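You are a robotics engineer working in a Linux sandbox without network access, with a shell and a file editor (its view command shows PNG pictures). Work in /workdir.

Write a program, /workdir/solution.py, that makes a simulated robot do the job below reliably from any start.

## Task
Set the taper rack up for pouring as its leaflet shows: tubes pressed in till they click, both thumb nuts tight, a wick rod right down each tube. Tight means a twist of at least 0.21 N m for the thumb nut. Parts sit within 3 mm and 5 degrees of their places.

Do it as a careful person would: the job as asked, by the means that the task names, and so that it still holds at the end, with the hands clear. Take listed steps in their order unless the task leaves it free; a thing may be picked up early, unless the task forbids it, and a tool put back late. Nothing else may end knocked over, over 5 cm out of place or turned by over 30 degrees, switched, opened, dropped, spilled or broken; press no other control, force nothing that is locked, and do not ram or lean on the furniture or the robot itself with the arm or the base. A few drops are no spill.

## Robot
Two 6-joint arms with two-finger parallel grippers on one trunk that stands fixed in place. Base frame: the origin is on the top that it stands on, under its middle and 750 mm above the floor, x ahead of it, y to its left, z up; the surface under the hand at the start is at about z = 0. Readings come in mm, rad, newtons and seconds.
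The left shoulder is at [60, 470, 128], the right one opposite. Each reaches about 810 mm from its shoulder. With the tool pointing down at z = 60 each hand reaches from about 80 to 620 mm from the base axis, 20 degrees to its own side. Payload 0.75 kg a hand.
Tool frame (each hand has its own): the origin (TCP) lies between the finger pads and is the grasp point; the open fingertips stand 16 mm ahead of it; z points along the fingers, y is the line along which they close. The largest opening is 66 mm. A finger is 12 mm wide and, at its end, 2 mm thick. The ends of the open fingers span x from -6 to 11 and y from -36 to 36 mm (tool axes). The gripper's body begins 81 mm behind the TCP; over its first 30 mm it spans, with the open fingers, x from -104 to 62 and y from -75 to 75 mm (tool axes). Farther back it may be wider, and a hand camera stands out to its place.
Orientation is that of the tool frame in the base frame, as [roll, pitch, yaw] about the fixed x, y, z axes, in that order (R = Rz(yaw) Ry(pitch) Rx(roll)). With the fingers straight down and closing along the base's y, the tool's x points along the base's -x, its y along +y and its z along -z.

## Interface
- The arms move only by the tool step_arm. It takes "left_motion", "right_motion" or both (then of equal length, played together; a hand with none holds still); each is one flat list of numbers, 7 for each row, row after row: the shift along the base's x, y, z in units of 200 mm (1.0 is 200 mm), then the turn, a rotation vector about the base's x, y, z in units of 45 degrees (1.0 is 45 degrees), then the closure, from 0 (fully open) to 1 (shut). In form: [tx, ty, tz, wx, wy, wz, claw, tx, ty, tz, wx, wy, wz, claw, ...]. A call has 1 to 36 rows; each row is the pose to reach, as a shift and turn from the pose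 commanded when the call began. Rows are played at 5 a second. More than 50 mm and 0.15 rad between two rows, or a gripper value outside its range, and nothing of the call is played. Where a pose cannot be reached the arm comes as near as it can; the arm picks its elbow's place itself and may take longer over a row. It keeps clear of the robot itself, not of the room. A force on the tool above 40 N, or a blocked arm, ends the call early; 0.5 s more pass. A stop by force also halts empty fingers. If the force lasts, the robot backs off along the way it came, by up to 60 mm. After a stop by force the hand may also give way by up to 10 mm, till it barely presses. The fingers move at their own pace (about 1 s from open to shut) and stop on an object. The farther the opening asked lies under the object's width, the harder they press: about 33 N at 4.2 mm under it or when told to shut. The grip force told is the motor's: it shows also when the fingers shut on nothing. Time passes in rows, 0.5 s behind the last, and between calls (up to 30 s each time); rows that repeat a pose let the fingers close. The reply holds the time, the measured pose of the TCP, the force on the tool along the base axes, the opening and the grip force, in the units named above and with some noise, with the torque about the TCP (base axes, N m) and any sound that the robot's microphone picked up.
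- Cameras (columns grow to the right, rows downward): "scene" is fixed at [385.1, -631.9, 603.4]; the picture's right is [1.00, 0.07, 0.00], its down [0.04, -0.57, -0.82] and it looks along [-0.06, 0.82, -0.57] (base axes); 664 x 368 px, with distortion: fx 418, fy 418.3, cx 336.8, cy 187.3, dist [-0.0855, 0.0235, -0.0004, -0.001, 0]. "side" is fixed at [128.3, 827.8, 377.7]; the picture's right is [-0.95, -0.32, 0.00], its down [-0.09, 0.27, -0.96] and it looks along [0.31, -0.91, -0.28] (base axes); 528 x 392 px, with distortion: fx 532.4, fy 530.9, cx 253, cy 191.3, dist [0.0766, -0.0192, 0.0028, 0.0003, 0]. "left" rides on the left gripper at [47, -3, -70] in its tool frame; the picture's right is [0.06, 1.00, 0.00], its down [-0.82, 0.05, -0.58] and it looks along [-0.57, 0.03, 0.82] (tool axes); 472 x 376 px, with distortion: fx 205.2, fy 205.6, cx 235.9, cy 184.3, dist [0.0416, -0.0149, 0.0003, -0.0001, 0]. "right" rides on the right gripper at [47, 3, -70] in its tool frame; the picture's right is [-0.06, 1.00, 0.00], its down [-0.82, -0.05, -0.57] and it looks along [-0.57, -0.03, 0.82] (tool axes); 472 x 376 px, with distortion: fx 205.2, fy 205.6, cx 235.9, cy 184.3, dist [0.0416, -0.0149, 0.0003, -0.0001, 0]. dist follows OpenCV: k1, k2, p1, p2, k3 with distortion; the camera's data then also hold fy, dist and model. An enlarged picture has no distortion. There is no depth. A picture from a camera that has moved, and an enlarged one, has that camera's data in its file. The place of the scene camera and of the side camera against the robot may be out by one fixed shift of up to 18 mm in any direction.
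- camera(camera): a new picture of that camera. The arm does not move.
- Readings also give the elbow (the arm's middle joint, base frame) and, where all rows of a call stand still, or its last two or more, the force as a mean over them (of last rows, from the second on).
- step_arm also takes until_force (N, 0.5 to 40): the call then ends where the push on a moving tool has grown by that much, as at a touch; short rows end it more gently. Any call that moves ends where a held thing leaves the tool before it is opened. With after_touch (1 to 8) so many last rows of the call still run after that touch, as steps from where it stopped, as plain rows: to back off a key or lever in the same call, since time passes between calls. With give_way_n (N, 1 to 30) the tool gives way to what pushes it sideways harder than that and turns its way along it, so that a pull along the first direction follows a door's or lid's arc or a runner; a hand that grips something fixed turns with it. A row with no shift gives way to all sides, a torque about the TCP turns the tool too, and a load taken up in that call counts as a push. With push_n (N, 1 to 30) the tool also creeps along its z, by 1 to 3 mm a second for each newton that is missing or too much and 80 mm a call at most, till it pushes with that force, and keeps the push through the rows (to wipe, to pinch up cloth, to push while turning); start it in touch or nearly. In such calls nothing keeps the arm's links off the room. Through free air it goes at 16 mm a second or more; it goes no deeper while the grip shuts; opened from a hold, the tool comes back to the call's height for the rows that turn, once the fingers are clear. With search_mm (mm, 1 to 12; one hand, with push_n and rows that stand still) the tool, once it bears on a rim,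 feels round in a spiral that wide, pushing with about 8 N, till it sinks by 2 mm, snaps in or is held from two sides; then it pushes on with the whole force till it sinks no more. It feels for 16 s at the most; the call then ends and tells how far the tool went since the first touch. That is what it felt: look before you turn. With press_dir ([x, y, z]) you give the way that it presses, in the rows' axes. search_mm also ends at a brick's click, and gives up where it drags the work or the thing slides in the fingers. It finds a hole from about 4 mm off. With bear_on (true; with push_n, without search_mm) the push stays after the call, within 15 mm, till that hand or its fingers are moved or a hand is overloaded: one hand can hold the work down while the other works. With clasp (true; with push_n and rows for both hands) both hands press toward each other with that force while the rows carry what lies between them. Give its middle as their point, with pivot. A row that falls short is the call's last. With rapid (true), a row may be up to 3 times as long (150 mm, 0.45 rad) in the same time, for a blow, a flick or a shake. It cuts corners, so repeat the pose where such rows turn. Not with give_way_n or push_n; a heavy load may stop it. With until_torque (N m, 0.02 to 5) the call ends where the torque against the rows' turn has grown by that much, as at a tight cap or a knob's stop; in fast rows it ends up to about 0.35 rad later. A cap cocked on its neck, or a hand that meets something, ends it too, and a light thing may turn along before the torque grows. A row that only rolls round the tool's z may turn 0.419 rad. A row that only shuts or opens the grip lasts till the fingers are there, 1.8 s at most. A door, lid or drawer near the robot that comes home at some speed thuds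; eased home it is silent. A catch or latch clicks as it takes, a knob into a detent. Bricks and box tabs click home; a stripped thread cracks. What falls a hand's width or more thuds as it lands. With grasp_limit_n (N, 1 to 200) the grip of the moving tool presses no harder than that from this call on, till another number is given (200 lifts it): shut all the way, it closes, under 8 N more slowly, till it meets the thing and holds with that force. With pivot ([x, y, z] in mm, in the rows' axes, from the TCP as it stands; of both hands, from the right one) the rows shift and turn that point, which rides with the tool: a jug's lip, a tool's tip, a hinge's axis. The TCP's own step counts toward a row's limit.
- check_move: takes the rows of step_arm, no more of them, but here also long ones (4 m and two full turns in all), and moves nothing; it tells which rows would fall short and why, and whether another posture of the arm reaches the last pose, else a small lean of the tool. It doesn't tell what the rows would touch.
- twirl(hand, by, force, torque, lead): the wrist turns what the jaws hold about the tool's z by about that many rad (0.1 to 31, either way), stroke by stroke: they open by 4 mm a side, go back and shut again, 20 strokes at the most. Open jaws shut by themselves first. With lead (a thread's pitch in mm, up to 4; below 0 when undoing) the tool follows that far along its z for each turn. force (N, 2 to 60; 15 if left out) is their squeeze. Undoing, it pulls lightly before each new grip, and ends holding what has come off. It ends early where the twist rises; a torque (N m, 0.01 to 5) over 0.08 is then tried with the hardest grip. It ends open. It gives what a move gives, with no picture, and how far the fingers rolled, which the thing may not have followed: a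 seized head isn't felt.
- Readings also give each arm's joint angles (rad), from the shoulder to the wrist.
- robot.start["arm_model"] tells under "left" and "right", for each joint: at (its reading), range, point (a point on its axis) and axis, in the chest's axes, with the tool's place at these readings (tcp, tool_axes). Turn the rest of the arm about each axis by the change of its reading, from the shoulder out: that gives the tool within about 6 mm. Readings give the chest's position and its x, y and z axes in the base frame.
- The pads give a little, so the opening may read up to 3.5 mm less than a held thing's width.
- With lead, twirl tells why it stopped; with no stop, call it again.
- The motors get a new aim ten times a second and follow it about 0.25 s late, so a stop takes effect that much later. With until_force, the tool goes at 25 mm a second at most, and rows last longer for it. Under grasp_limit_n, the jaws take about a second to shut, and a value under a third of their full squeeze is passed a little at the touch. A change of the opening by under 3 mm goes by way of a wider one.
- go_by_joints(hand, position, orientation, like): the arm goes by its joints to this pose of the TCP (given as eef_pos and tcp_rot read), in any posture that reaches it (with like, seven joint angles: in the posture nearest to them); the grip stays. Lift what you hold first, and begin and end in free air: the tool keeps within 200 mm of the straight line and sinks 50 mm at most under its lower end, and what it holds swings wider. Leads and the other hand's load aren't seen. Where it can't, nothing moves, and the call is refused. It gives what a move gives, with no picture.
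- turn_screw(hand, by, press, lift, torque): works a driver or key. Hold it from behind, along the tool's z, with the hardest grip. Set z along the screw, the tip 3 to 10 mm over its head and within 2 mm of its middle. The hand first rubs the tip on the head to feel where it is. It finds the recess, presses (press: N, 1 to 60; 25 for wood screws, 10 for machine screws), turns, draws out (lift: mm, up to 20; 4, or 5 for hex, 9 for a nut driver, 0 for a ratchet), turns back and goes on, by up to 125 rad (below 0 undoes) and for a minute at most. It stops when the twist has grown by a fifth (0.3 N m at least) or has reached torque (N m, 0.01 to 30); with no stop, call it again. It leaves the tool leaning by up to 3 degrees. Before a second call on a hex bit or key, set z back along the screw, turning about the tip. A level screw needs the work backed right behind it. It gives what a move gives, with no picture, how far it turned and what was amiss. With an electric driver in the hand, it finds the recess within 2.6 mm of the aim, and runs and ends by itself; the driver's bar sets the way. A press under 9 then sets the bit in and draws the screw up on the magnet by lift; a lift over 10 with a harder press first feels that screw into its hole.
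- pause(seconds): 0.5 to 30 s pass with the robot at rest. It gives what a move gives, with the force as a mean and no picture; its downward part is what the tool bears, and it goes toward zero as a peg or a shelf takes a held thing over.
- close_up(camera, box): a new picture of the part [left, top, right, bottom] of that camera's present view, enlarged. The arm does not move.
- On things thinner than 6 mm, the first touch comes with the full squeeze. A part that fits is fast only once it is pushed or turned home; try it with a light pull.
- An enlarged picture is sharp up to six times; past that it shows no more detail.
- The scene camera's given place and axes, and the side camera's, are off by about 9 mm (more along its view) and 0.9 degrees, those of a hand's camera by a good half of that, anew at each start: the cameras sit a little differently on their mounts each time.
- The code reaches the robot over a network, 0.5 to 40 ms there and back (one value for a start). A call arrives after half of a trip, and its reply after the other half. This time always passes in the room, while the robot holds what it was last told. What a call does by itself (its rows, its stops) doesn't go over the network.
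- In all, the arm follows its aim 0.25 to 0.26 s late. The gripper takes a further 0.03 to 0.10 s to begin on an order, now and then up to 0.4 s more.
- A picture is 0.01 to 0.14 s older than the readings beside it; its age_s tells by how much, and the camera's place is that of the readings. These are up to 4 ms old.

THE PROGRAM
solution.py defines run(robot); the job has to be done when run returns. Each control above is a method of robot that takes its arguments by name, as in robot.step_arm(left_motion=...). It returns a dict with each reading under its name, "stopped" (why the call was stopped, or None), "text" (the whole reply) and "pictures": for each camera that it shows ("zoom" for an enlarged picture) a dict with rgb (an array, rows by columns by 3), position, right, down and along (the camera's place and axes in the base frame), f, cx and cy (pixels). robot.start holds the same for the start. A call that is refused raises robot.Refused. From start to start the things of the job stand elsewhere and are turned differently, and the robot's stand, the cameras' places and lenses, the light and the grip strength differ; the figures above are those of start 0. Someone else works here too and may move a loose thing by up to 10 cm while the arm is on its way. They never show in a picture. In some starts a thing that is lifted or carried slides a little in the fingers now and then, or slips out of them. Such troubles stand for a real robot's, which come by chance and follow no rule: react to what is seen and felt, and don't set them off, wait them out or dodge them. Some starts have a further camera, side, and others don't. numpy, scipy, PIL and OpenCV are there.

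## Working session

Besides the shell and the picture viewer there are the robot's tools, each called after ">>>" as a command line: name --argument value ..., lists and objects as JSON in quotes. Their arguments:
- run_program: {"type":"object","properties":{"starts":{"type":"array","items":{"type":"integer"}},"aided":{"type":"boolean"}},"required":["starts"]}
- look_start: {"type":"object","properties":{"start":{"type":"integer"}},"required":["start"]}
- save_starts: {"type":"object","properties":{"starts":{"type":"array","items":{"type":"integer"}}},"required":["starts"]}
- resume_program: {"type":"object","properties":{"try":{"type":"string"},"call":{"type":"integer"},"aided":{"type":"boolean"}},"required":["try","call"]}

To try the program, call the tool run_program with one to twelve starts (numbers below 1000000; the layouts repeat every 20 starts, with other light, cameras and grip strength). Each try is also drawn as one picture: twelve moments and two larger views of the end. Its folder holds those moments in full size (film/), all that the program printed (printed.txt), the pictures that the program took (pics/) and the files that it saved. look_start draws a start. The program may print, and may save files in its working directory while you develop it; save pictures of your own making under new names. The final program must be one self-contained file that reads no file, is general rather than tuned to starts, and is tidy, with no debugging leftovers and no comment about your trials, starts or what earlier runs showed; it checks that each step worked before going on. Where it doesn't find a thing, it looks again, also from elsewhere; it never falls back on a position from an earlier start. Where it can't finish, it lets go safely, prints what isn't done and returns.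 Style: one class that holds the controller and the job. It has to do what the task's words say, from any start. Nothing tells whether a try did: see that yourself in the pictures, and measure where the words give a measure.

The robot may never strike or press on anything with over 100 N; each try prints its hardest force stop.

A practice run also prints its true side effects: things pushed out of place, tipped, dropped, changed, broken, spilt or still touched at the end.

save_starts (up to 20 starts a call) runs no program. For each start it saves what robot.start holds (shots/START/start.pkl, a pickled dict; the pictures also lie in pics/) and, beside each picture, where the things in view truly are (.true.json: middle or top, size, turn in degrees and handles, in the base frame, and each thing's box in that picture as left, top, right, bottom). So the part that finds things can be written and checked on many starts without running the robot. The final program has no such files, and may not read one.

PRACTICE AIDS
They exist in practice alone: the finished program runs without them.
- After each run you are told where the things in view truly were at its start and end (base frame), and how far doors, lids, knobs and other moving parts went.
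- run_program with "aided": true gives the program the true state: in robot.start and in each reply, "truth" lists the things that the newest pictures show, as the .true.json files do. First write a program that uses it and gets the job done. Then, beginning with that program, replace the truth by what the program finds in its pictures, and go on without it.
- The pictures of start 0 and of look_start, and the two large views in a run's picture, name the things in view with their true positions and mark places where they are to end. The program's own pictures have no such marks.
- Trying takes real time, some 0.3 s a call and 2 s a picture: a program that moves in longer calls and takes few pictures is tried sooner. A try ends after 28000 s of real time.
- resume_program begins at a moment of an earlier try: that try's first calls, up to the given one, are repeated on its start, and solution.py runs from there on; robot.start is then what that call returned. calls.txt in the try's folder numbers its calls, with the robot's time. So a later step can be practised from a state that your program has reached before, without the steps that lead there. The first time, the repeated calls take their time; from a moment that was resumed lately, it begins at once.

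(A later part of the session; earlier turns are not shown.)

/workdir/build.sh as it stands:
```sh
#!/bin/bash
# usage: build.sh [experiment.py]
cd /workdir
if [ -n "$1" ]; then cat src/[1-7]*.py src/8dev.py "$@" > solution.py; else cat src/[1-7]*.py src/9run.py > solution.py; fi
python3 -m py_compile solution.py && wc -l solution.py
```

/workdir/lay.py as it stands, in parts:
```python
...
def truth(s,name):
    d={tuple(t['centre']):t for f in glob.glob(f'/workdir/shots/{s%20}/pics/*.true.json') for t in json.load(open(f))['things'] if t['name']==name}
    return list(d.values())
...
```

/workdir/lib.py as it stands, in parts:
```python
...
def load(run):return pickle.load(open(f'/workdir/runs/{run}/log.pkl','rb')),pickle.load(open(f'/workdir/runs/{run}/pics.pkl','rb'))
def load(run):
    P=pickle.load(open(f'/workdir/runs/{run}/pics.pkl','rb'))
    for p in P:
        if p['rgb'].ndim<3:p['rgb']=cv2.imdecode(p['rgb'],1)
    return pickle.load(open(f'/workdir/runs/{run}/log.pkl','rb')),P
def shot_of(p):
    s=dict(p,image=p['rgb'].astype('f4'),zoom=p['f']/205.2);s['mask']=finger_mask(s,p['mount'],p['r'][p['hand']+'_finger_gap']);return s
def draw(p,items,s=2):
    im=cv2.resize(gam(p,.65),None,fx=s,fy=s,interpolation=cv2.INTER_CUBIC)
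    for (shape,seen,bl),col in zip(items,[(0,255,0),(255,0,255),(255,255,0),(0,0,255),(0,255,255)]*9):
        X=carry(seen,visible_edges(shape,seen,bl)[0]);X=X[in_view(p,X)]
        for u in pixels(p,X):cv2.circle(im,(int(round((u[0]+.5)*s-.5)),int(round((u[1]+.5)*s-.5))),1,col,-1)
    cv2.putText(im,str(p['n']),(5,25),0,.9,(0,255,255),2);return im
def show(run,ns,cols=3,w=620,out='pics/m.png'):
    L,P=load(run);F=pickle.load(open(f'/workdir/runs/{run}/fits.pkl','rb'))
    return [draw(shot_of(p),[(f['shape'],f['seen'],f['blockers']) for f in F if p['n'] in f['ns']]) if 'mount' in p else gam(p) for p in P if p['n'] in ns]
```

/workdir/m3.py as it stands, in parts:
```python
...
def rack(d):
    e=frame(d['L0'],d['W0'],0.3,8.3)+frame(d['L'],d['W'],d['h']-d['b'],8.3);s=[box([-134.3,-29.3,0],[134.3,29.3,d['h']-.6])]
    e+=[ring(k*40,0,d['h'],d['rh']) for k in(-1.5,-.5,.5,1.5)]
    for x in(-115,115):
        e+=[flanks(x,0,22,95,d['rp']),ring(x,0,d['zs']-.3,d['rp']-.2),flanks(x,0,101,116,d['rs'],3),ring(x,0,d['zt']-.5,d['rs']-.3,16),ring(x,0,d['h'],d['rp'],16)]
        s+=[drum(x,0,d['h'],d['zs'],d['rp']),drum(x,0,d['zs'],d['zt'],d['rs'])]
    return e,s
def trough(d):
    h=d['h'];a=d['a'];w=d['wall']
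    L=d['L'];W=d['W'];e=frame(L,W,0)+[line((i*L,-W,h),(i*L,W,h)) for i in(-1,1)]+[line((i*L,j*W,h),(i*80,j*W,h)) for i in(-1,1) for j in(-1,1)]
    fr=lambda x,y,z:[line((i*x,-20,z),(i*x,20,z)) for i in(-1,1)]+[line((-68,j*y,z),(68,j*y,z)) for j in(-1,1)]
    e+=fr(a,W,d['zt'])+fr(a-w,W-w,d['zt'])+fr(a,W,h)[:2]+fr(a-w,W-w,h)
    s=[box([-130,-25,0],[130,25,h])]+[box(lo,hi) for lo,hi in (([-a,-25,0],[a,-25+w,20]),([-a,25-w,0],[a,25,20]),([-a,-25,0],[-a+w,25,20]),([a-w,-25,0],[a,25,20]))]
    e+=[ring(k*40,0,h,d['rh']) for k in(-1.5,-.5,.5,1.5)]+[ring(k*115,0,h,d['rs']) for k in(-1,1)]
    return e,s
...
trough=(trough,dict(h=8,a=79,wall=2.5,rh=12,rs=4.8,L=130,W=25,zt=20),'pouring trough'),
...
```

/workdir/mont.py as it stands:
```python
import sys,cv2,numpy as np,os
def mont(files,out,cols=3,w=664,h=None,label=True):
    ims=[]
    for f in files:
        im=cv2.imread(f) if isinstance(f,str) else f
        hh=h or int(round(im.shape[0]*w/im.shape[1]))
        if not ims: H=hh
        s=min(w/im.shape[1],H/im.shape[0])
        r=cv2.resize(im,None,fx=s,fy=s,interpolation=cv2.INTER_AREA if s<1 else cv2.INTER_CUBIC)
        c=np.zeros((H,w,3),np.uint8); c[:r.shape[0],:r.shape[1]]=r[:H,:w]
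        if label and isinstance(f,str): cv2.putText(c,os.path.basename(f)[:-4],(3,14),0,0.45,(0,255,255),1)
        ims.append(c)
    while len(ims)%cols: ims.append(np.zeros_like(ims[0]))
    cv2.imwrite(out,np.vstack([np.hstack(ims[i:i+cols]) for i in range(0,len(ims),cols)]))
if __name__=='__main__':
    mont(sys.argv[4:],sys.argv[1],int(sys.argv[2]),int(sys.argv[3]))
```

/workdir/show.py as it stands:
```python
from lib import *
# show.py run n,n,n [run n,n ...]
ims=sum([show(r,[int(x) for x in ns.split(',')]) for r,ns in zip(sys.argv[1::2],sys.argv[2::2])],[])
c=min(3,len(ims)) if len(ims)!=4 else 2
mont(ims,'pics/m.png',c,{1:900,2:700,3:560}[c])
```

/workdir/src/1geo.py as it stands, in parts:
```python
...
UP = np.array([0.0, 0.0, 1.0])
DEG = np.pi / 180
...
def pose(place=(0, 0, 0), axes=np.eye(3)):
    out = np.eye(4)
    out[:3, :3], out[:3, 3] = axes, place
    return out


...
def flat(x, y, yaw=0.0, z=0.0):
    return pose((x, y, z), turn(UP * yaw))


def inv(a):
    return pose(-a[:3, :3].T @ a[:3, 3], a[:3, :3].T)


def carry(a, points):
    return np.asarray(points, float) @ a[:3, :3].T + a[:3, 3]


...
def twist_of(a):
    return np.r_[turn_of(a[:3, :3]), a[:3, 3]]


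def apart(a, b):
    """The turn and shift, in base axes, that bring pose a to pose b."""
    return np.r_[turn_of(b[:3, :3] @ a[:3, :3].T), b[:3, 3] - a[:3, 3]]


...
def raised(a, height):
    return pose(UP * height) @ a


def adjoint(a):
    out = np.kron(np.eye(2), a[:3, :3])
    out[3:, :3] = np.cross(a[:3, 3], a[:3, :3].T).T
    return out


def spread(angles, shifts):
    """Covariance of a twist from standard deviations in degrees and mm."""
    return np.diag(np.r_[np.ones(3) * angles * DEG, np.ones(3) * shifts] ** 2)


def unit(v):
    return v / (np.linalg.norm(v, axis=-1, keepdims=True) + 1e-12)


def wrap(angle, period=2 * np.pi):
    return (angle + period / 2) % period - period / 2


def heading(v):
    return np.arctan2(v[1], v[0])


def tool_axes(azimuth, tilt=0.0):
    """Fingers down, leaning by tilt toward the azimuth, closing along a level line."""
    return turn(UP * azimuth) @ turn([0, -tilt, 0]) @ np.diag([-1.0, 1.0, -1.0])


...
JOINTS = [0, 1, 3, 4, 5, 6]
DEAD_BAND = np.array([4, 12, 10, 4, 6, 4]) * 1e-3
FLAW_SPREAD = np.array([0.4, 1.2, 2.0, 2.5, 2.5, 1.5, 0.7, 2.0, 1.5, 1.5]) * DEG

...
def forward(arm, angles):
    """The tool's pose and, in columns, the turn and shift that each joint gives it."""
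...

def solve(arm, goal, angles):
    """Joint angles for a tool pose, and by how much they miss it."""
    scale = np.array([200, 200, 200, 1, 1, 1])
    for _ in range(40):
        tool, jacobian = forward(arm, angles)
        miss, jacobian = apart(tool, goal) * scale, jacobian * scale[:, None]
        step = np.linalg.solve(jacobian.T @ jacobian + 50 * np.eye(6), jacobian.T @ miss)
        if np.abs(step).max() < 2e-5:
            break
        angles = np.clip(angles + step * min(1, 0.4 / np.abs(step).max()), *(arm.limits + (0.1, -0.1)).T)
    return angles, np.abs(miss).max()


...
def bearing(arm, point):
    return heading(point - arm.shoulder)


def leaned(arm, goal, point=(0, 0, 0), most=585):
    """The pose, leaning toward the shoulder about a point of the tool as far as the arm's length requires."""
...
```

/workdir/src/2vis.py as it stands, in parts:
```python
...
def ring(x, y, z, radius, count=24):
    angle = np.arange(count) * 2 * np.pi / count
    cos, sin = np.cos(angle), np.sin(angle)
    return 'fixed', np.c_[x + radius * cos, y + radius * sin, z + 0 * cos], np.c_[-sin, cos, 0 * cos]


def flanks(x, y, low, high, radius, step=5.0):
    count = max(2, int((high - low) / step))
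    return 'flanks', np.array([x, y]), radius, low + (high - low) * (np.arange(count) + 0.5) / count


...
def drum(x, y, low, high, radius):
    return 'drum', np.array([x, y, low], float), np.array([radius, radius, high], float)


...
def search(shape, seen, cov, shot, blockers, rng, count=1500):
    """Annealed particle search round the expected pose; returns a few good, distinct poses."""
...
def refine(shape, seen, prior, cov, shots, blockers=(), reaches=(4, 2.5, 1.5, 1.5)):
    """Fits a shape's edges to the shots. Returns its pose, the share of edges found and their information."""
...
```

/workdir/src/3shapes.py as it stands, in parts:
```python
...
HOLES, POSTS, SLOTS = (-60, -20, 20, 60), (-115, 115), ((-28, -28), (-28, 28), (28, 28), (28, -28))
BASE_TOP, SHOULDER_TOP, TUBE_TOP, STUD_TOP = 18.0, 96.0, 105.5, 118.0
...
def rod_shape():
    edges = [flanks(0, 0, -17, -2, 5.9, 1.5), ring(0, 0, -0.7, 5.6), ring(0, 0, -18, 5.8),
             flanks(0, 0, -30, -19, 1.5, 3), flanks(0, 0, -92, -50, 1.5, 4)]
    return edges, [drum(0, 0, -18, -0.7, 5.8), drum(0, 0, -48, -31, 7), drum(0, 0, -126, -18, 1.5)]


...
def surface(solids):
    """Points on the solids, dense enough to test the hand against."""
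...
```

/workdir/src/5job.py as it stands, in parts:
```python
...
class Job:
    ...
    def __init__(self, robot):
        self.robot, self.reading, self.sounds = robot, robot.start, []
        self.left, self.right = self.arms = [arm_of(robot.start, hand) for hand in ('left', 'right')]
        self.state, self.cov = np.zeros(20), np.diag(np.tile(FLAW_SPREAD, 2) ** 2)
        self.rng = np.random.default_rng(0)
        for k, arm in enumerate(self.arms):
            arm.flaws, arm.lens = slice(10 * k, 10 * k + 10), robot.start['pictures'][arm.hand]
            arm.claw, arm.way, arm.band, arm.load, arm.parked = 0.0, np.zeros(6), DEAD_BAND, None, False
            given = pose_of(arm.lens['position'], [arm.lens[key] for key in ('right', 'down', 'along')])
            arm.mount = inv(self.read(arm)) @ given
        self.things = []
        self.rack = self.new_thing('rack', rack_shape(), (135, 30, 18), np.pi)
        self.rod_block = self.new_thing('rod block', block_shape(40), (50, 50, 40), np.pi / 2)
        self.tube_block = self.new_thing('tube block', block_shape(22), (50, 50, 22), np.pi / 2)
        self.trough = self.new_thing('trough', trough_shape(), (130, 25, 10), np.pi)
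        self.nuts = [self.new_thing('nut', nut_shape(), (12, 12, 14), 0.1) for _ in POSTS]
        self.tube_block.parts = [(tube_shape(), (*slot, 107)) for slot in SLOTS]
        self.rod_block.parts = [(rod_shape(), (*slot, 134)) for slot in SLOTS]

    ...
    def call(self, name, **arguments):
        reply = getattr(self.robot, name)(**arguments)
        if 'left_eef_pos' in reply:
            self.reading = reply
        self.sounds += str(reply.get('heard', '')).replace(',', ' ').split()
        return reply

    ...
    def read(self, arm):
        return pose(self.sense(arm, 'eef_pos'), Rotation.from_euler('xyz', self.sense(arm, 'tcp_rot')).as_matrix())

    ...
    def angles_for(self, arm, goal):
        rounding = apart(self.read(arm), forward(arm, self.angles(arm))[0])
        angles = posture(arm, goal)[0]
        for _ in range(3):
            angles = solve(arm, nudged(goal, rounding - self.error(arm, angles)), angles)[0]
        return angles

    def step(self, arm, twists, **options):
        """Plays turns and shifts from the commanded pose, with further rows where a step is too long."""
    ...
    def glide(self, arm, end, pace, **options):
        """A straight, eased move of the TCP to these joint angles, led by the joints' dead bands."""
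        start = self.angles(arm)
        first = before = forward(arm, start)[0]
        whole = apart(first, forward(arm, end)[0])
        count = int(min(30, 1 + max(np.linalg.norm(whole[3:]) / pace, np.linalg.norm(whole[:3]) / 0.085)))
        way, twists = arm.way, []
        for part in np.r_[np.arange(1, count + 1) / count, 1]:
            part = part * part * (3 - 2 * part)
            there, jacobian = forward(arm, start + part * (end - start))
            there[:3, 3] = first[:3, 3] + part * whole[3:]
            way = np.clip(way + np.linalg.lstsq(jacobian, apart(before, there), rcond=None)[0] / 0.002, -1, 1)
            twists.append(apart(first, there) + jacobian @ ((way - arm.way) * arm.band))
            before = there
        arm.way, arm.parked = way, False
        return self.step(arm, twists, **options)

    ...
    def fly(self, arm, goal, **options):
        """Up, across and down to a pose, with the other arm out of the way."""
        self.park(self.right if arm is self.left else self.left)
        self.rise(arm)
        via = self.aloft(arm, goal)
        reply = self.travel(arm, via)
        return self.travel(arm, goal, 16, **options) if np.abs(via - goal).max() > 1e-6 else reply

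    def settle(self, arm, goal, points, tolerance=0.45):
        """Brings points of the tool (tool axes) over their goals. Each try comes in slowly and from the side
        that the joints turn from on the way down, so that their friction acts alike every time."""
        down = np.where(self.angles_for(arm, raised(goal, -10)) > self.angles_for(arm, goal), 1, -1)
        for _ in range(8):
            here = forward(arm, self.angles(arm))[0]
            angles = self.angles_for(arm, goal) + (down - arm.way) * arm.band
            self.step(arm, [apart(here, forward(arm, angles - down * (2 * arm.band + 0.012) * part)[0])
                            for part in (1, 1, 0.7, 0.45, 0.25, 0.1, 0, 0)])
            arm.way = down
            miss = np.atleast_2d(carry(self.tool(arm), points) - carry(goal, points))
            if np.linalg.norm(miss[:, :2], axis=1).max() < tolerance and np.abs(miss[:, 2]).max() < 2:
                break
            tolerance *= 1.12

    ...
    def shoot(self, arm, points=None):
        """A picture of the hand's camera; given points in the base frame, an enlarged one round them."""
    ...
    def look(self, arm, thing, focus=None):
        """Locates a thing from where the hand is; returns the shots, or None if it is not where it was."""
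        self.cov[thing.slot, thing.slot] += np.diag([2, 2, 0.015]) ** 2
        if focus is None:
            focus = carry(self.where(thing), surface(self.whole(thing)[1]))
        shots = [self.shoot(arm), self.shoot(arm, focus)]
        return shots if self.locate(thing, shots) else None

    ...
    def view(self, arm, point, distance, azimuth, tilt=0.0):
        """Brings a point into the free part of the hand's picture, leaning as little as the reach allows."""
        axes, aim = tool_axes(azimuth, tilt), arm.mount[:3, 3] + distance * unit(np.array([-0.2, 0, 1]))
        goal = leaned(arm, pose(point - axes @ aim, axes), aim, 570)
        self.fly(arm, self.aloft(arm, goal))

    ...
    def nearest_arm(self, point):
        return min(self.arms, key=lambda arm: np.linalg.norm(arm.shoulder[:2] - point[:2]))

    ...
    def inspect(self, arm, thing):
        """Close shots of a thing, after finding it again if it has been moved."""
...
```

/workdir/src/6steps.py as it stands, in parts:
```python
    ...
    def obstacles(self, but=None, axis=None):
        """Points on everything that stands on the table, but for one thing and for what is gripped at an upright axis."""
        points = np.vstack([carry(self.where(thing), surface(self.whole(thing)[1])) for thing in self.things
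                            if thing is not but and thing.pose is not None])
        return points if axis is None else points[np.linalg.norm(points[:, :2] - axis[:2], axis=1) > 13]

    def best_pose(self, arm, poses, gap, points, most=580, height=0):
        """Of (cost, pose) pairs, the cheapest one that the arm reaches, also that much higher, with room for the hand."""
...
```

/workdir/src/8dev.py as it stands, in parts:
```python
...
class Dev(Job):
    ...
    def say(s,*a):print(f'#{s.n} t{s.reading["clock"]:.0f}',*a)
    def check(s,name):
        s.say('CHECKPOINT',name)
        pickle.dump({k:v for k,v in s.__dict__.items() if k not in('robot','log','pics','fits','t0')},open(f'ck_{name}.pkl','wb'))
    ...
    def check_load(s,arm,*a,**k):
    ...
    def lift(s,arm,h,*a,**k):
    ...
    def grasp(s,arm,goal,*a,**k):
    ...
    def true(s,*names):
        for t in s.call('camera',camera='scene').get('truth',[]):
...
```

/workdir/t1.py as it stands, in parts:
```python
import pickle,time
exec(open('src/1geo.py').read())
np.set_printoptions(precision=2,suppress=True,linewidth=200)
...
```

View /workdir/start0/pics/000_scene.png

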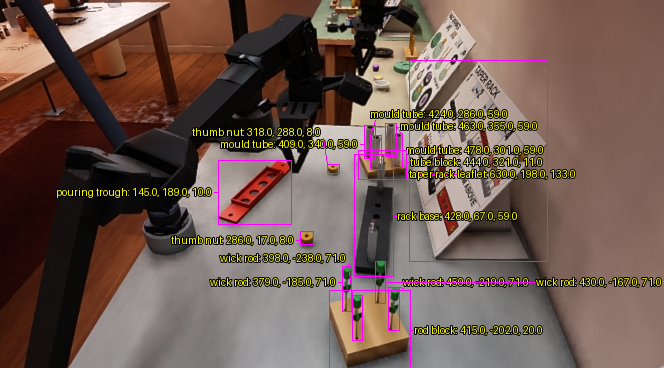

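```bash
cd /workdir; export OMP_NUM_THREADS=1 OPENBLAS_NUM_THREADS=1; python3 show.py 007_start16 2,8,10,15,17,21 ; python3 - <<'E'
from lay import *
for n in ('tube block','rod block','rack base','thumb nut','pouring trough','lantern post'):print(n,[(t['centre'],t['yaw']) for t in truth(16,n)])
L,P=load('007_start16');print([(p['n'],p['hand']) for p in P])
names={}
for s in range(20):
  for f in glob.glob(f'/workdir/shots/{s}/pics/*.true.json'):
    for t in json.load(open(f))['things']:names.setdefault(t['name'],set()).add(s)
print(names)
E
```

```text
Traceback (most recent call last):
  File "/workdir/show.py", line 1, in <module>
    from lib import *
  File "/workdir/lib.py", line 2, in <module>
    for _f in sorted(glob.glob('/workdir/src/[1-7]*.py')):exec(compile(open(_f).read(),_f,'exec'))
                                                               ~~~~~~~^^^^^^^^^^^^^^^^^^^^^^^^^^^
  File "/workdir/src/6steps.py", line 4
    def obstacles(self, but=None, axis=None):
IndentationError: unexpected indent
Traceback (most recent call last):
  File "<stdin>", line 1, in <module>
  File "/workdir/lay.py", line 1, in <module>
    from lib import *
  File "/workdir/lib.py", line 2, in <module>
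    for _f in sorted(glob.glob('/workdir/src/[1-7]*.py')):exec(compile(open(_f).read(),_f,'exec'))
                                                               ~~~~~~~^^^^^^^^^^^^^^^^^^^^^^^^^^^
  File "/workdir/src/6steps.py", line 4
    def obstacles(self, but=None, axis=None):
IndentationError: unexpected indent
```

```bash
cd /workdir; export OMP_NUM_THREADS=1 OPENBLAS_NUM_THREADS=1; sed -i "2s/.*/exec(compile(''.join(open(_f).read() for _f in sorted(glob.glob('\/workdir\/src\/[1-7]*.py'))),'src','exec'))/" lib.py;  python3 - <<'E'
from lay import *
for n in ('tube block','rod block','rack base','thumb nut','pouring trough','lantern post'):print(n,[(t['centre'],t['yaw']) for t in truth(16,n)])
L,P=load('007_start16');print([(p['n'],p['hand']) for p in P])
names={}
for s in range(20):
  for f in glob.glob(f'/workdir/shots/{s}/pics/*.true.json'):
    for t in json.load(open(f))['things']:names.setdefault(t['name'],set()).add(s)
print(names)
E
python3 show.py 007_start16 2,6,8,13,17,21 
```

```text
tube block []
rod block []
rack base [([353.0, 159.0, 59.0], -74.0)]
thumb nut [([213.0, 386.0, 8.0], -39.0), ([313.0, -56.0, 8.0], 13.0)]
pouring trough [([136.0, 171.0, 10.0], -120.0)]
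lantern post [([410.0, -340.0, 69.0], -90.0), ([470.0, -340.0, 69.0], -90.0), ([410.0, -280.0, 69.0], -90.0)]
[(2, 'left'), (3, 'left'), (4, 'left'), (6, 'left'), (8, 'right'), (9, 'right'), (10, 'right'), (12, 'right'), (15, 'left'), (17, 'left'), (21, 'right'), (24, 'left'), (27, 'right'), (29, 'right'), (32, 'left'), (63, 'left'), (64, 'left')]
{'rack base': {0, 1, 2, 3, 4, 5, 6, 7, 8, 9, 10, 11, 12, 13, 14, 15, 16, 17, 18, 19}, 'wick rod': {0, 1, 2, 3, 4, 5, 6, 7, 8, 9, 10, 11, 12, 13, 14, 15, 16, 17, 18, 19}, 'pouring trough': {0, 1, 2, 3, 4, 5, 6, 7, 8, 9, 10, 11, 12, 13, 14, 15, 16, 17, 18, 19}, 'mould tube': {0, 1, 2, 3, 4, 5, 6, 7, 8, 9, 10, 11, 12, 13, 14, 15, 16, 17, 18, 19}, 'thumb nut': {0, 1, 2, 3, 4, 5, 6, 7, 8, 9, 10, 11, 12, 13, 14, 15, 16, 17, 18, 19}, 'tube block': {0, 1, 2, 3, 4, 6, 7, 8, 9, 10, 12, 14, 17, 19}, 'rod block': {0, 1, 2, 3, 4, 6, 7, 8, 9, 10, 12, 13, 14, 17, 19}, 'taper rack leaflet': {0, 1, 2, 3, 4, 6, 7, 8, 9, 10, 12, 13, 14, 17, 19}, 'lantern post': {0, 1, 2, 3, 4, 5, 6, 7, 8, 9, 10, 11, 12, 13, 14, 15, 16, 17, 18, 19}, 'lantern base': {16, 15}}
```

View /workdir/pics/m.png

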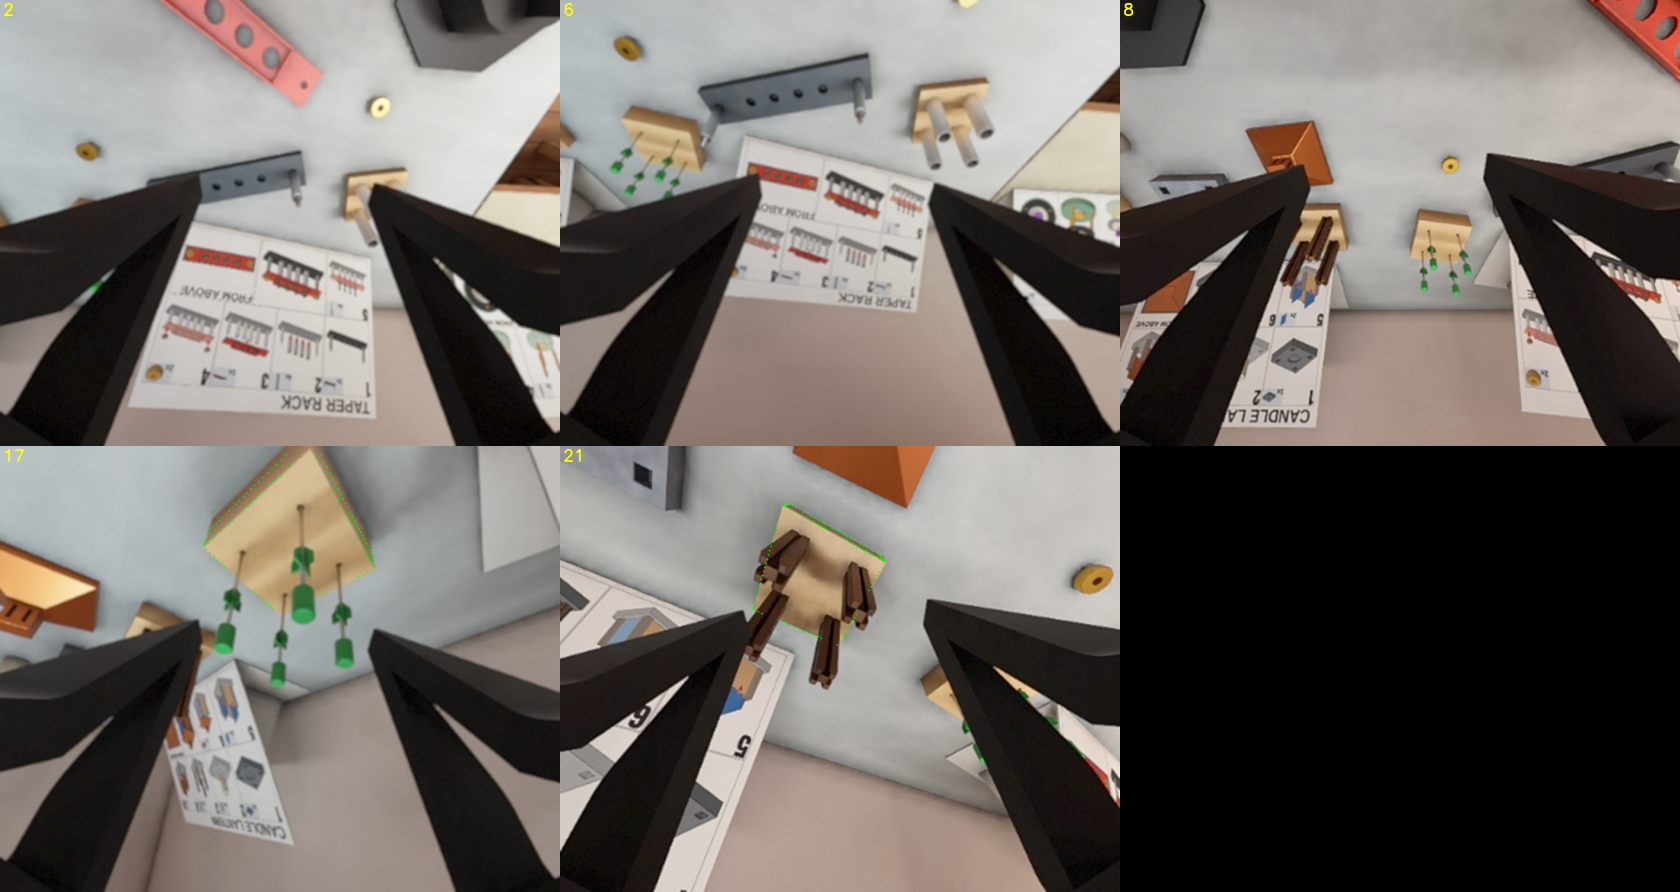

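```bash
cd /workdir; export OMP_NUM_THREADS=1 OPENBLAS_NUM_THREADS=1
python3 - <<'E'
import re
p='src/1geo.py';s=open(p).read()
s=s.replace("DEAD_BAND = np.array([4, 12, 10, 4, 6, 4]) * 1e-3\n","")
s=s.replace('''def solve(arm, goal, angles):''','''def dead_band(jacobian):
    """How far friction leaves each joint behind its command; the shoulder's grows with the arm's overhang."""
    return np.array([2.2, 0.032 * abs(jacobian[5, 1]), 6.5, 3.3, 3.5, 1.0]) * 1e-3


def solve(arm, goal, angles):''')
open(p,'w').write(s)
p='src/5job.py';s=open(p).read()
s=s.replace("arm.claw, arm.way, arm.band, arm.load, arm.parked = 0.0, np.zeros(6), DEAD_BAND, None, False","arm.claw, arm.way, arm.load, arm.parked = 0.0, np.zeros(6), None, False")
s=s.replace("""        first = before = forward(arm, start)[0]
""","""        first, jacobian = forward(arm, start)
        before, lead = first, arm.way * dead_band(jacobian)
""")
s=s.replace("jacobian @ ((way - arm.way) * arm.band))","jacobian @ (way * dead_band(jacobian) - lead))")
s=s.replace("""            here = forward(arm, self.angles(arm))[0]
            angles = self.angles_for(arm, goal) + (down - arm.way) * arm.band
            self.step(arm, [apart(here, forward(arm, angles - down * (2 * arm.band + 0.012) * part)[0])""","""            here, jacobian = forward(arm, self.angles(arm))
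            band = dead_band(jacobian)
            angles = self.angles_for(arm, goal) + (down - arm.way) * band
            self.step(arm, [apart(here, forward(arm, angles - down * (2 * band + 0.016) * part)[0])""")
open(p,'w').write(s)
E
cat > ck.py <<'E'
import sys,zlib,base64,re
run,name=sys.argv[1:3]
b=open(f'/workdir/runs/{run}/ck_{name}.pkl','rb').read()
open('/workdir/ck_data.py','w').write('import zlib,base64\nCK=zlib.decompress(base64.b64decode(%r))\n'%base64.b64encode(zlib.compress(b)))
print([l for l in open(f'/workdir/runs/{run}/out.txt') if 'CHECKPOINT '+name in l])
E
cat > src/7more.py <<'E'

    # Trough

    def plan_trough(self):
        """The arm, its pose on the trough and its pose with the trough on the rack."""
        plans, points = [], self.obstacles(but=self.trough)
        for arm in self.arms:
            for tilt in (0, 8, 16, 24):
                grips = [flat(0, 0, yaw) @ pose((0, 0, 17), tool_axes(0, tilt * DEG)) for yaw in (0, np.pi)]
                ends = []
                for where, height in ((self.where(self.trough), 0), (raised(self.where(self.rack), SHOULDER_TOP), 45)):
                    poses = [(abs(wrap(heading(-(where @ grip)[:3, 0]) - bearing(arm, where[:3, 3]))) / 2, where @ grip)
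                             for grip in grips]
                    ends.append(self.best_pose(arm, poses, 60, points if height == 0 else points - 50 * UP, height=height))
                plans.append((ends[0][0] + ends[1][0] + tilt / 30, arm, ends[0][1], ends[1][1]))
        cost, *plan = min(plans, key=lambda plan: plan[0])
        if np.isinf(cost):
            raise RuntimeError('the trough is out of reach')
        return plan
E
cat > x_a.py <<'E'
def experiment(s):
    s.inspect(s.right,s.rod_block)
    W=s.rod_block.pose
    for sl in SLOTS[:2]:s.shoot(s.right,carry(W,[(*sl,134),(*sl,80)]))
    n=s.nuts[0];p=s.where(n)[:3,3];a=s.nearest_arm(p)
    s.view(a,p,200,bearing(a,p),.5);s.look(a,n)
    p=carry(s.where(s.rack),(115,0,110));a=s.nearest_arm(p)
    s.view(a,p,150,bearing(a,p),.7);s.shoot(a,carry(pose(p),surface([drum(0,0,-15,15,10)])))
    arm,_,_=s.plan_trough();s.inspect(arm,s.trough);arm,pick,place=s.plan_trough()
    s.say(arm.hand,pick,place)
    pick=s.trough.pose@inv(s.where(s.trough))@pick
    s.grasp(arm,pick,62,s.trough.shape,s.trough.pose,(0,0,0),49.6);s.trough.pose=None
    s.lift(arm,45)
    sh=[s.shoot(arm)];s.check_load(arm,sh,spread((.5,3,.5),(2,.5,2)))
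    s.check('held')
    for off in(-70,70):
        side=unit(np.cross(UP,s.where(s.rack)[:3,0]))
        s.fly(arm,leaned(arm,pose(side*off+UP*50)@place))
        s.look(arm,s.rack)
    s.fly(arm,leaned(arm,raised(place,40)))
    s.look(arm,s.rack)
    s.call('camera',camera='scene')
    s.check('over')
E
python3 ck.py 007_start4 tubes; ./build.sh ck_data.py x_a.py; tail -3 runs/007_start4/calls.txt; python3 -c "
import pickle;d=pickle.load(open('shots/0/start.pkl','rb'));print(d['arm_model']['left']['range'],d['arm_model']['left']['point'],d['arm_model']['left']['tcp'])"
```

```text
['#147 t266 CHECKPOINT tubes\n']
1106 solution.py
145 266.5 s step_arm
146 266.5 s camera
147 266.6 s close_up
[[-3.05433, 3.05433], [-1.81514, 1.22173], [0.0, 0.0], [0.03491, 3.10669], [-3.05433, 3.05433], [-1.8326, 2.19911], [-3.05433, 3.05433]] [[60.0, 470.0, -48.0], [60.0, 470.0, 0.0], [60.0, 470.0, 0.0], [113.1, 448.1, 300.5], [296.1, 372.6, 328.9], [387.6, 334.8, 343.1], [386.3, 335.5, 238.4]] [385.1, 336.2, 143.4]
```

>>> resume_program --try "007_start4" --call 147

```text
start 4: the program ran to its end; ended at 316 s after 37 calls; force stops 0; side effects: tr trough is still touched; picture: runs/008_start4/film.png
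truly, at the start (base frame, mm): rack base middle [395.0, 77.0, 59.0], turned -99.0 degrees; wick rod middle [453.0, -184.0, 71.0], turned 94.0 degrees; wick rod middle [449.0, -129.0, 71.0], turned 94.0 degrees; wick rod middle [395.0, -130.0, 71.0], turned 94.0 degrees; wick rod middle [397.0, -187.0, 71.0], turned 94.0 degrees; pouring trough middle [186.0, 133.0, 10.0], turned -160.0 degrees; mould tube middle [433.0, 270.0, 59.0], turned 98.0 degrees; mould tube middle [425.0, 325.0, 59.0], turned 98.0 degrees; mould tube middle [369.0, 318.0, 59.0], turned 98.0 degrees; mould tube middle [377.0, 262.0, 59.0], turned 98.0 degrees; thumb nut middle [176.0, 245.0, 8.0], turned 85.0 degrees; thumb nut middle [269.0, -126.0, 8.0], turned -3.0 degrees; tube block middle [401.0, 294.0, 11.0], turned -82.0 degrees; rod block middle [424.0, -157.0, 20.0], turned -86.0 degrees; taper rack leaflet middle [612.0, -32.0, 133.0], turned -92.0 degrees; lantern post middle [410.0, -380.0, 69.0], turned -90.0 degrees
truly, at the end (base frame, mm): rack base middle [395.0, 77.0, 59.0], turned -99.0 degrees; wick rod middle [453.0, -184.0, 71.0], turned 94.0 degrees; wick rod middle [449.0, -129.0, 71.0], turned 94.0 degrees; wick rod middle [395.0, -130.0, 71.0], turned 94.0 degrees; wick rod middle [397.0, -187.0, 71.0], turned 94.0 degrees; pouring trough middle [394.0, 73.0, 148.0], turned -100.0 degrees; mould tube middle [405.0, 136.0, 57.0], turned 52.0 degrees; mould tube middle [398.0, 96.0, 57.0], turned 51.0 degrees; mould tube middle [386.0, 17.0, 57.0], turned 68.0 degrees; mould tube middle [392.0, 57.0, 57.0], turned 68.0 degrees; thumb nut middle [176.0, 245.0, 8.0], turned 85.0 degrees; thumb nut middle [269.0, -126.0, 8.0], turned -3.0 degrees; lantern post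 middle [410.0, -380.0, 69.0], turned -90.0 degrees; lantern post middle [410.0, -440.0, 69.0], turned -90.0 degrees; taper rack leaflet middle [612.0, -32.0, 133.0], turned -92.0 degrees; lantern roof middle [295.0, -420.0, 32.0], turned -85.0 degrees
resumed 147 265.9 266.5
ok wall 80
```

```bash
cd /workdir; export OMP_NUM_THREADS=1 OPENBLAS_NUM_THREADS=1; cat runs/008_start4/out.txt; python3 - <<'E'
from lib import *
L,P=load('008_start4');print([(p['n'],p['hand']) for p in P])
ims=show('008_start4',[p['n'] for p in P][1:])
mont([im for im in ims if 1][:12],'pics/m.png',4,460)
E
```

```text
#151 t273 locate right rod block True 0.93 [ 427.43 -153.75    3.9 ] moved [ 0.65 -0.15  0.01  0.37 -0.64 -0.33]
#156 t276 locate right nut True 0.71 [ 274.1  -115.72    6.39] moved [ 0.15  0.04 -0.69  3.77  3.15 -1.15]
#162 t285 locate left trough True 0.93 [184.22 133.57  20.46] moved [ 0.   -0.08  0.06 -0.09 -0.59  1.62]
#162 t285 left [[  0.94   0.35   0.   184.22]
 [  0.35  -0.94   0.   133.57]
 [  0.     0.    -1.    17.  ]
 [  0.     0.     0.     1.  ]] [[  0.14   0.99   0.   394.2 ]
 [  0.99  -0.14   0.    83.99]
 [  0.     0.    -1.   113.  ]
 [  0.     0.     0.     1.  ]]
#165 t295   settle 1 [-0.4  -0.08 -1.05] stretch 380 tilt 0
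#167 t299   grasp miss [ 0.07 -0.24  0.38  1.26  1.35 -0.04] held [-1.73  0.   16.95]
#168 t301   lift 45 [ 0.35 -0.   -0.36 -0.79  0.53 44.6 ] gap 49.8 grip 29.6 F [-0.4  0.3 -4.1]
#169 t301   load 0.77 [-0.24 -0.02  0.04 -1.6   0.16 -1.16] tip [-3.34 -0.17 18.1 ]
#169 t301 CHECKPOINT held
#174 t308 locate left rack True 0.76 [395.27  84.56  81.79] moved [ 0.03  0.07 -0.16  0.7  -0.84 -2.76]
#178 t312 locate left rack True 0.77 [394.73  83.16  82.27] moved [-0.03 -0.01  0.21 -2.26 -0.08 -0.69]
#183 t316 locate left rack False 0.00 [394.73  83.16  82.27] moved [0. 0. 0. 0. 0. 0.]
#184 t316 CHECKPOINT over
[(150, 'right'), (151, 'right'), (152, 'right'), (153, 'right'), (155, 'right'), (156, 'right'), (159, 'left'), (161, 'left'), (162, 'left'), (169, 'left'), (173, 'left'), (174, 'left'), (177, 'left'), (178, 'left'), (182, 'left'), (183, 'left'), (184, 'scene')]
```

View /workdir/pics/m.png

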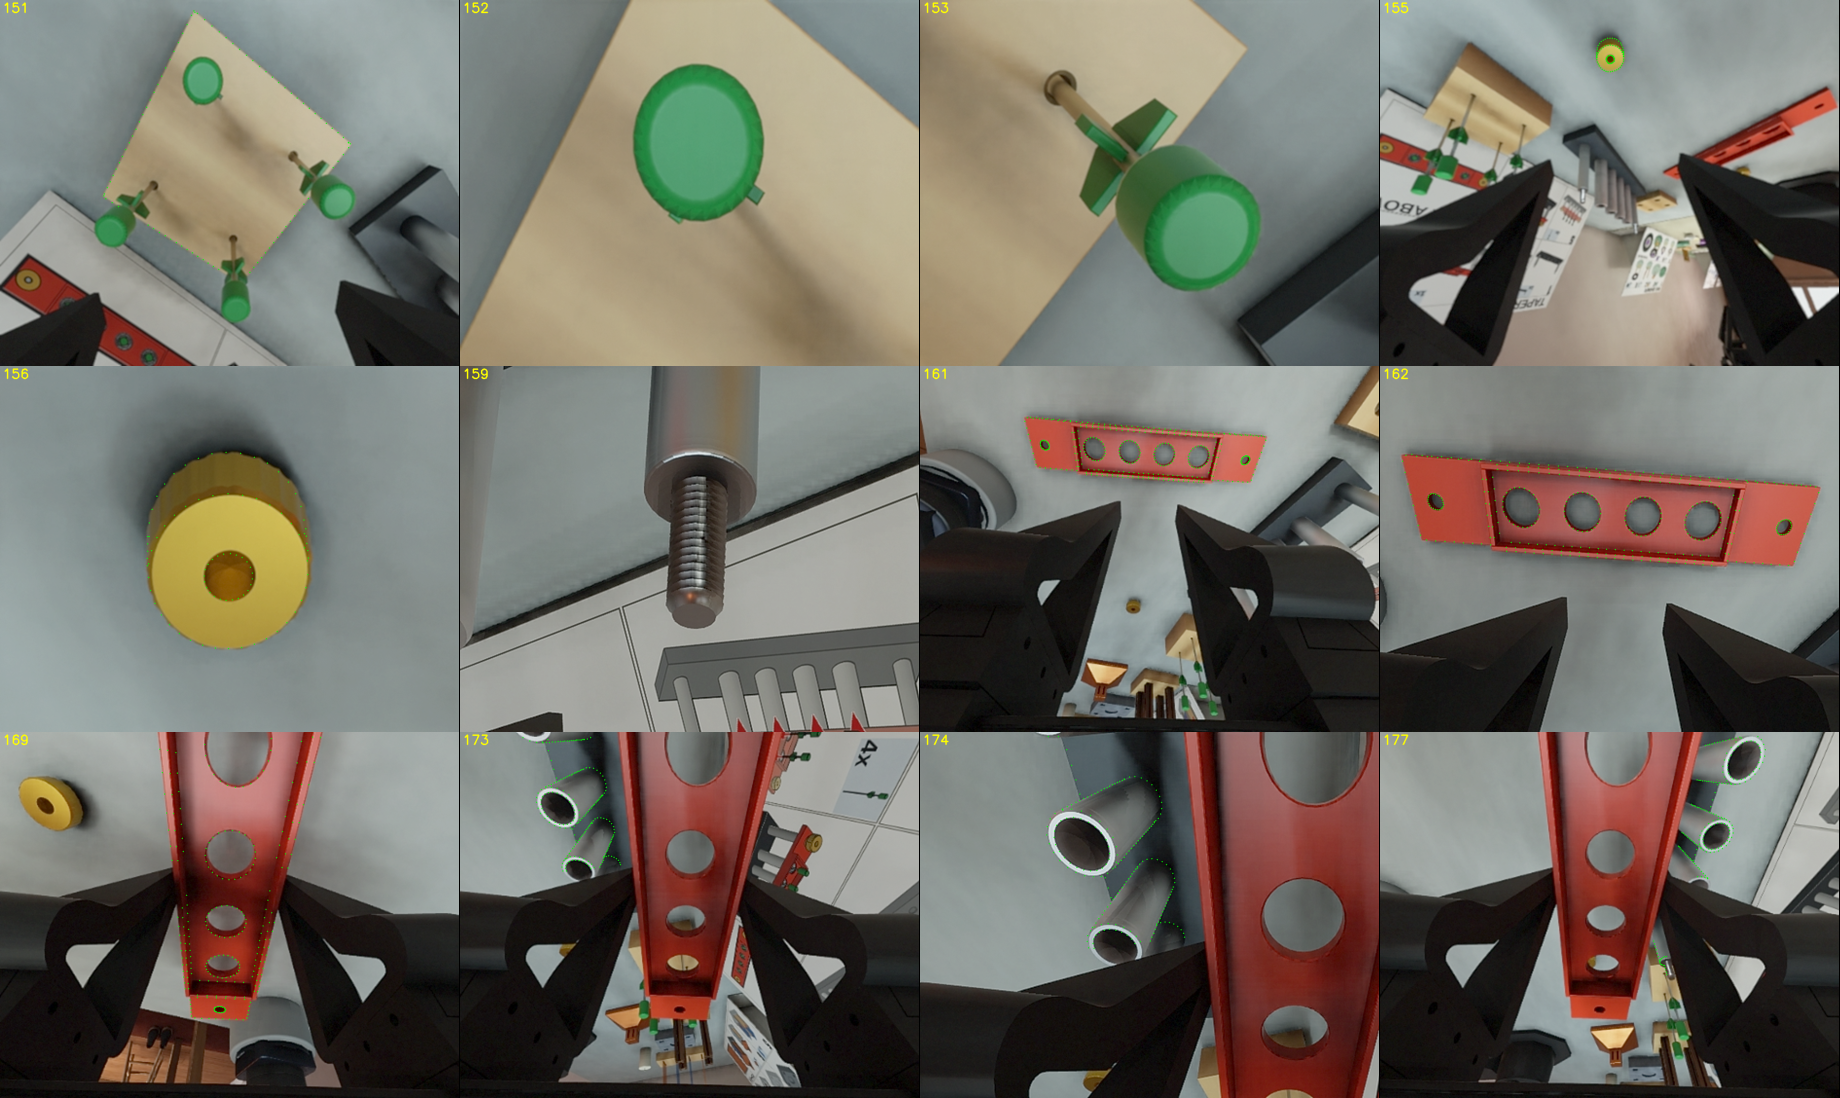

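```bash
cd /workdir; export OMP_NUM_THREADS=1 OPENBLAS_NUM_THREADS=1; python3 - <<'E'
from lib import *
L,P=load('008_start4');F=pickle.load(open('runs/008_start4/fits.pkl','rb'));P={p['n']:p for p in P};rng=np.random.default_rng(0)
def fit(shape,e,cov,shots,bl=()):
    st=[e]+search(shape,e,cov,shots[0],bl,rng);b=max((refine(shape,x,e,cov,shots[:1],bl) for x in st),key=lambda f:f[1])
    return refine(shape,b[0],e,cov,shots,bl)
B=F[0]['seen'];foot=adjoint(pose((0,0,-94)));cov=foot@spread((1.5,1.5,.01),(.6,.6,.5))@foot.T
sh=[shot_of(P[n]) for n in(150,151)];it=[]
for sl in SLOTS:
    e=B@pose((*sl,134));f=fit(rod_shape(),e,cov,sh);print(sl,f[1],twist_of(inv(e)@f[0])*[57,57,57,1,1,1]);it.append((rod_shape(),f[0],()))
ims=[draw(shot_of(P[151]),it),draw(shot_of(P[153]),it)]+show('008_start4',[156])
p=P[159];import pickle
ck=pickle.load(open('runs/008_start4/ck_held.pkl','rb'));W=flat(*ck['state'][20:23])
post=([flanks(0,0,80,95,7.9,2),ring(0,0,95.8,7.7),flanks(0,0,100,114,3.9,1.2),ring(0,0,118,2.8,20)],[drum(0,0,18,95.8,7.7),drum(0,0,96,116.8,3.8)])
e=inv(p['camera'])@W@pose((115,0,0));t=adjoint(pose((0,0,100)));f=fit(post,e,t@spread(.3,3)@t.T,[shot_of(p)]);print(f[1]);ims.append(draw(shot_of(p),[(post,f[0],())]))
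mont(ims,'pics/m.png',2,800)
E
```

```text
(-28, -28) 0.5642677287745407 [ 0.24 -2.11 -0.   -3.59 -0.32  0.14]
(-28, 28) 0.7815991988255873 [-0.32 -0.06  0.    0.06  0.76 -0.07]
(28, 28) 0.8067714430986088 [ 1.79 -1.15  0.   -1.82 -3.19 -0.09]
(28, -28) 0.7895522781427954 [ 1.86 -1.56 -0.   -2.66 -3.71 -0.12]
0.7318333138484227
```

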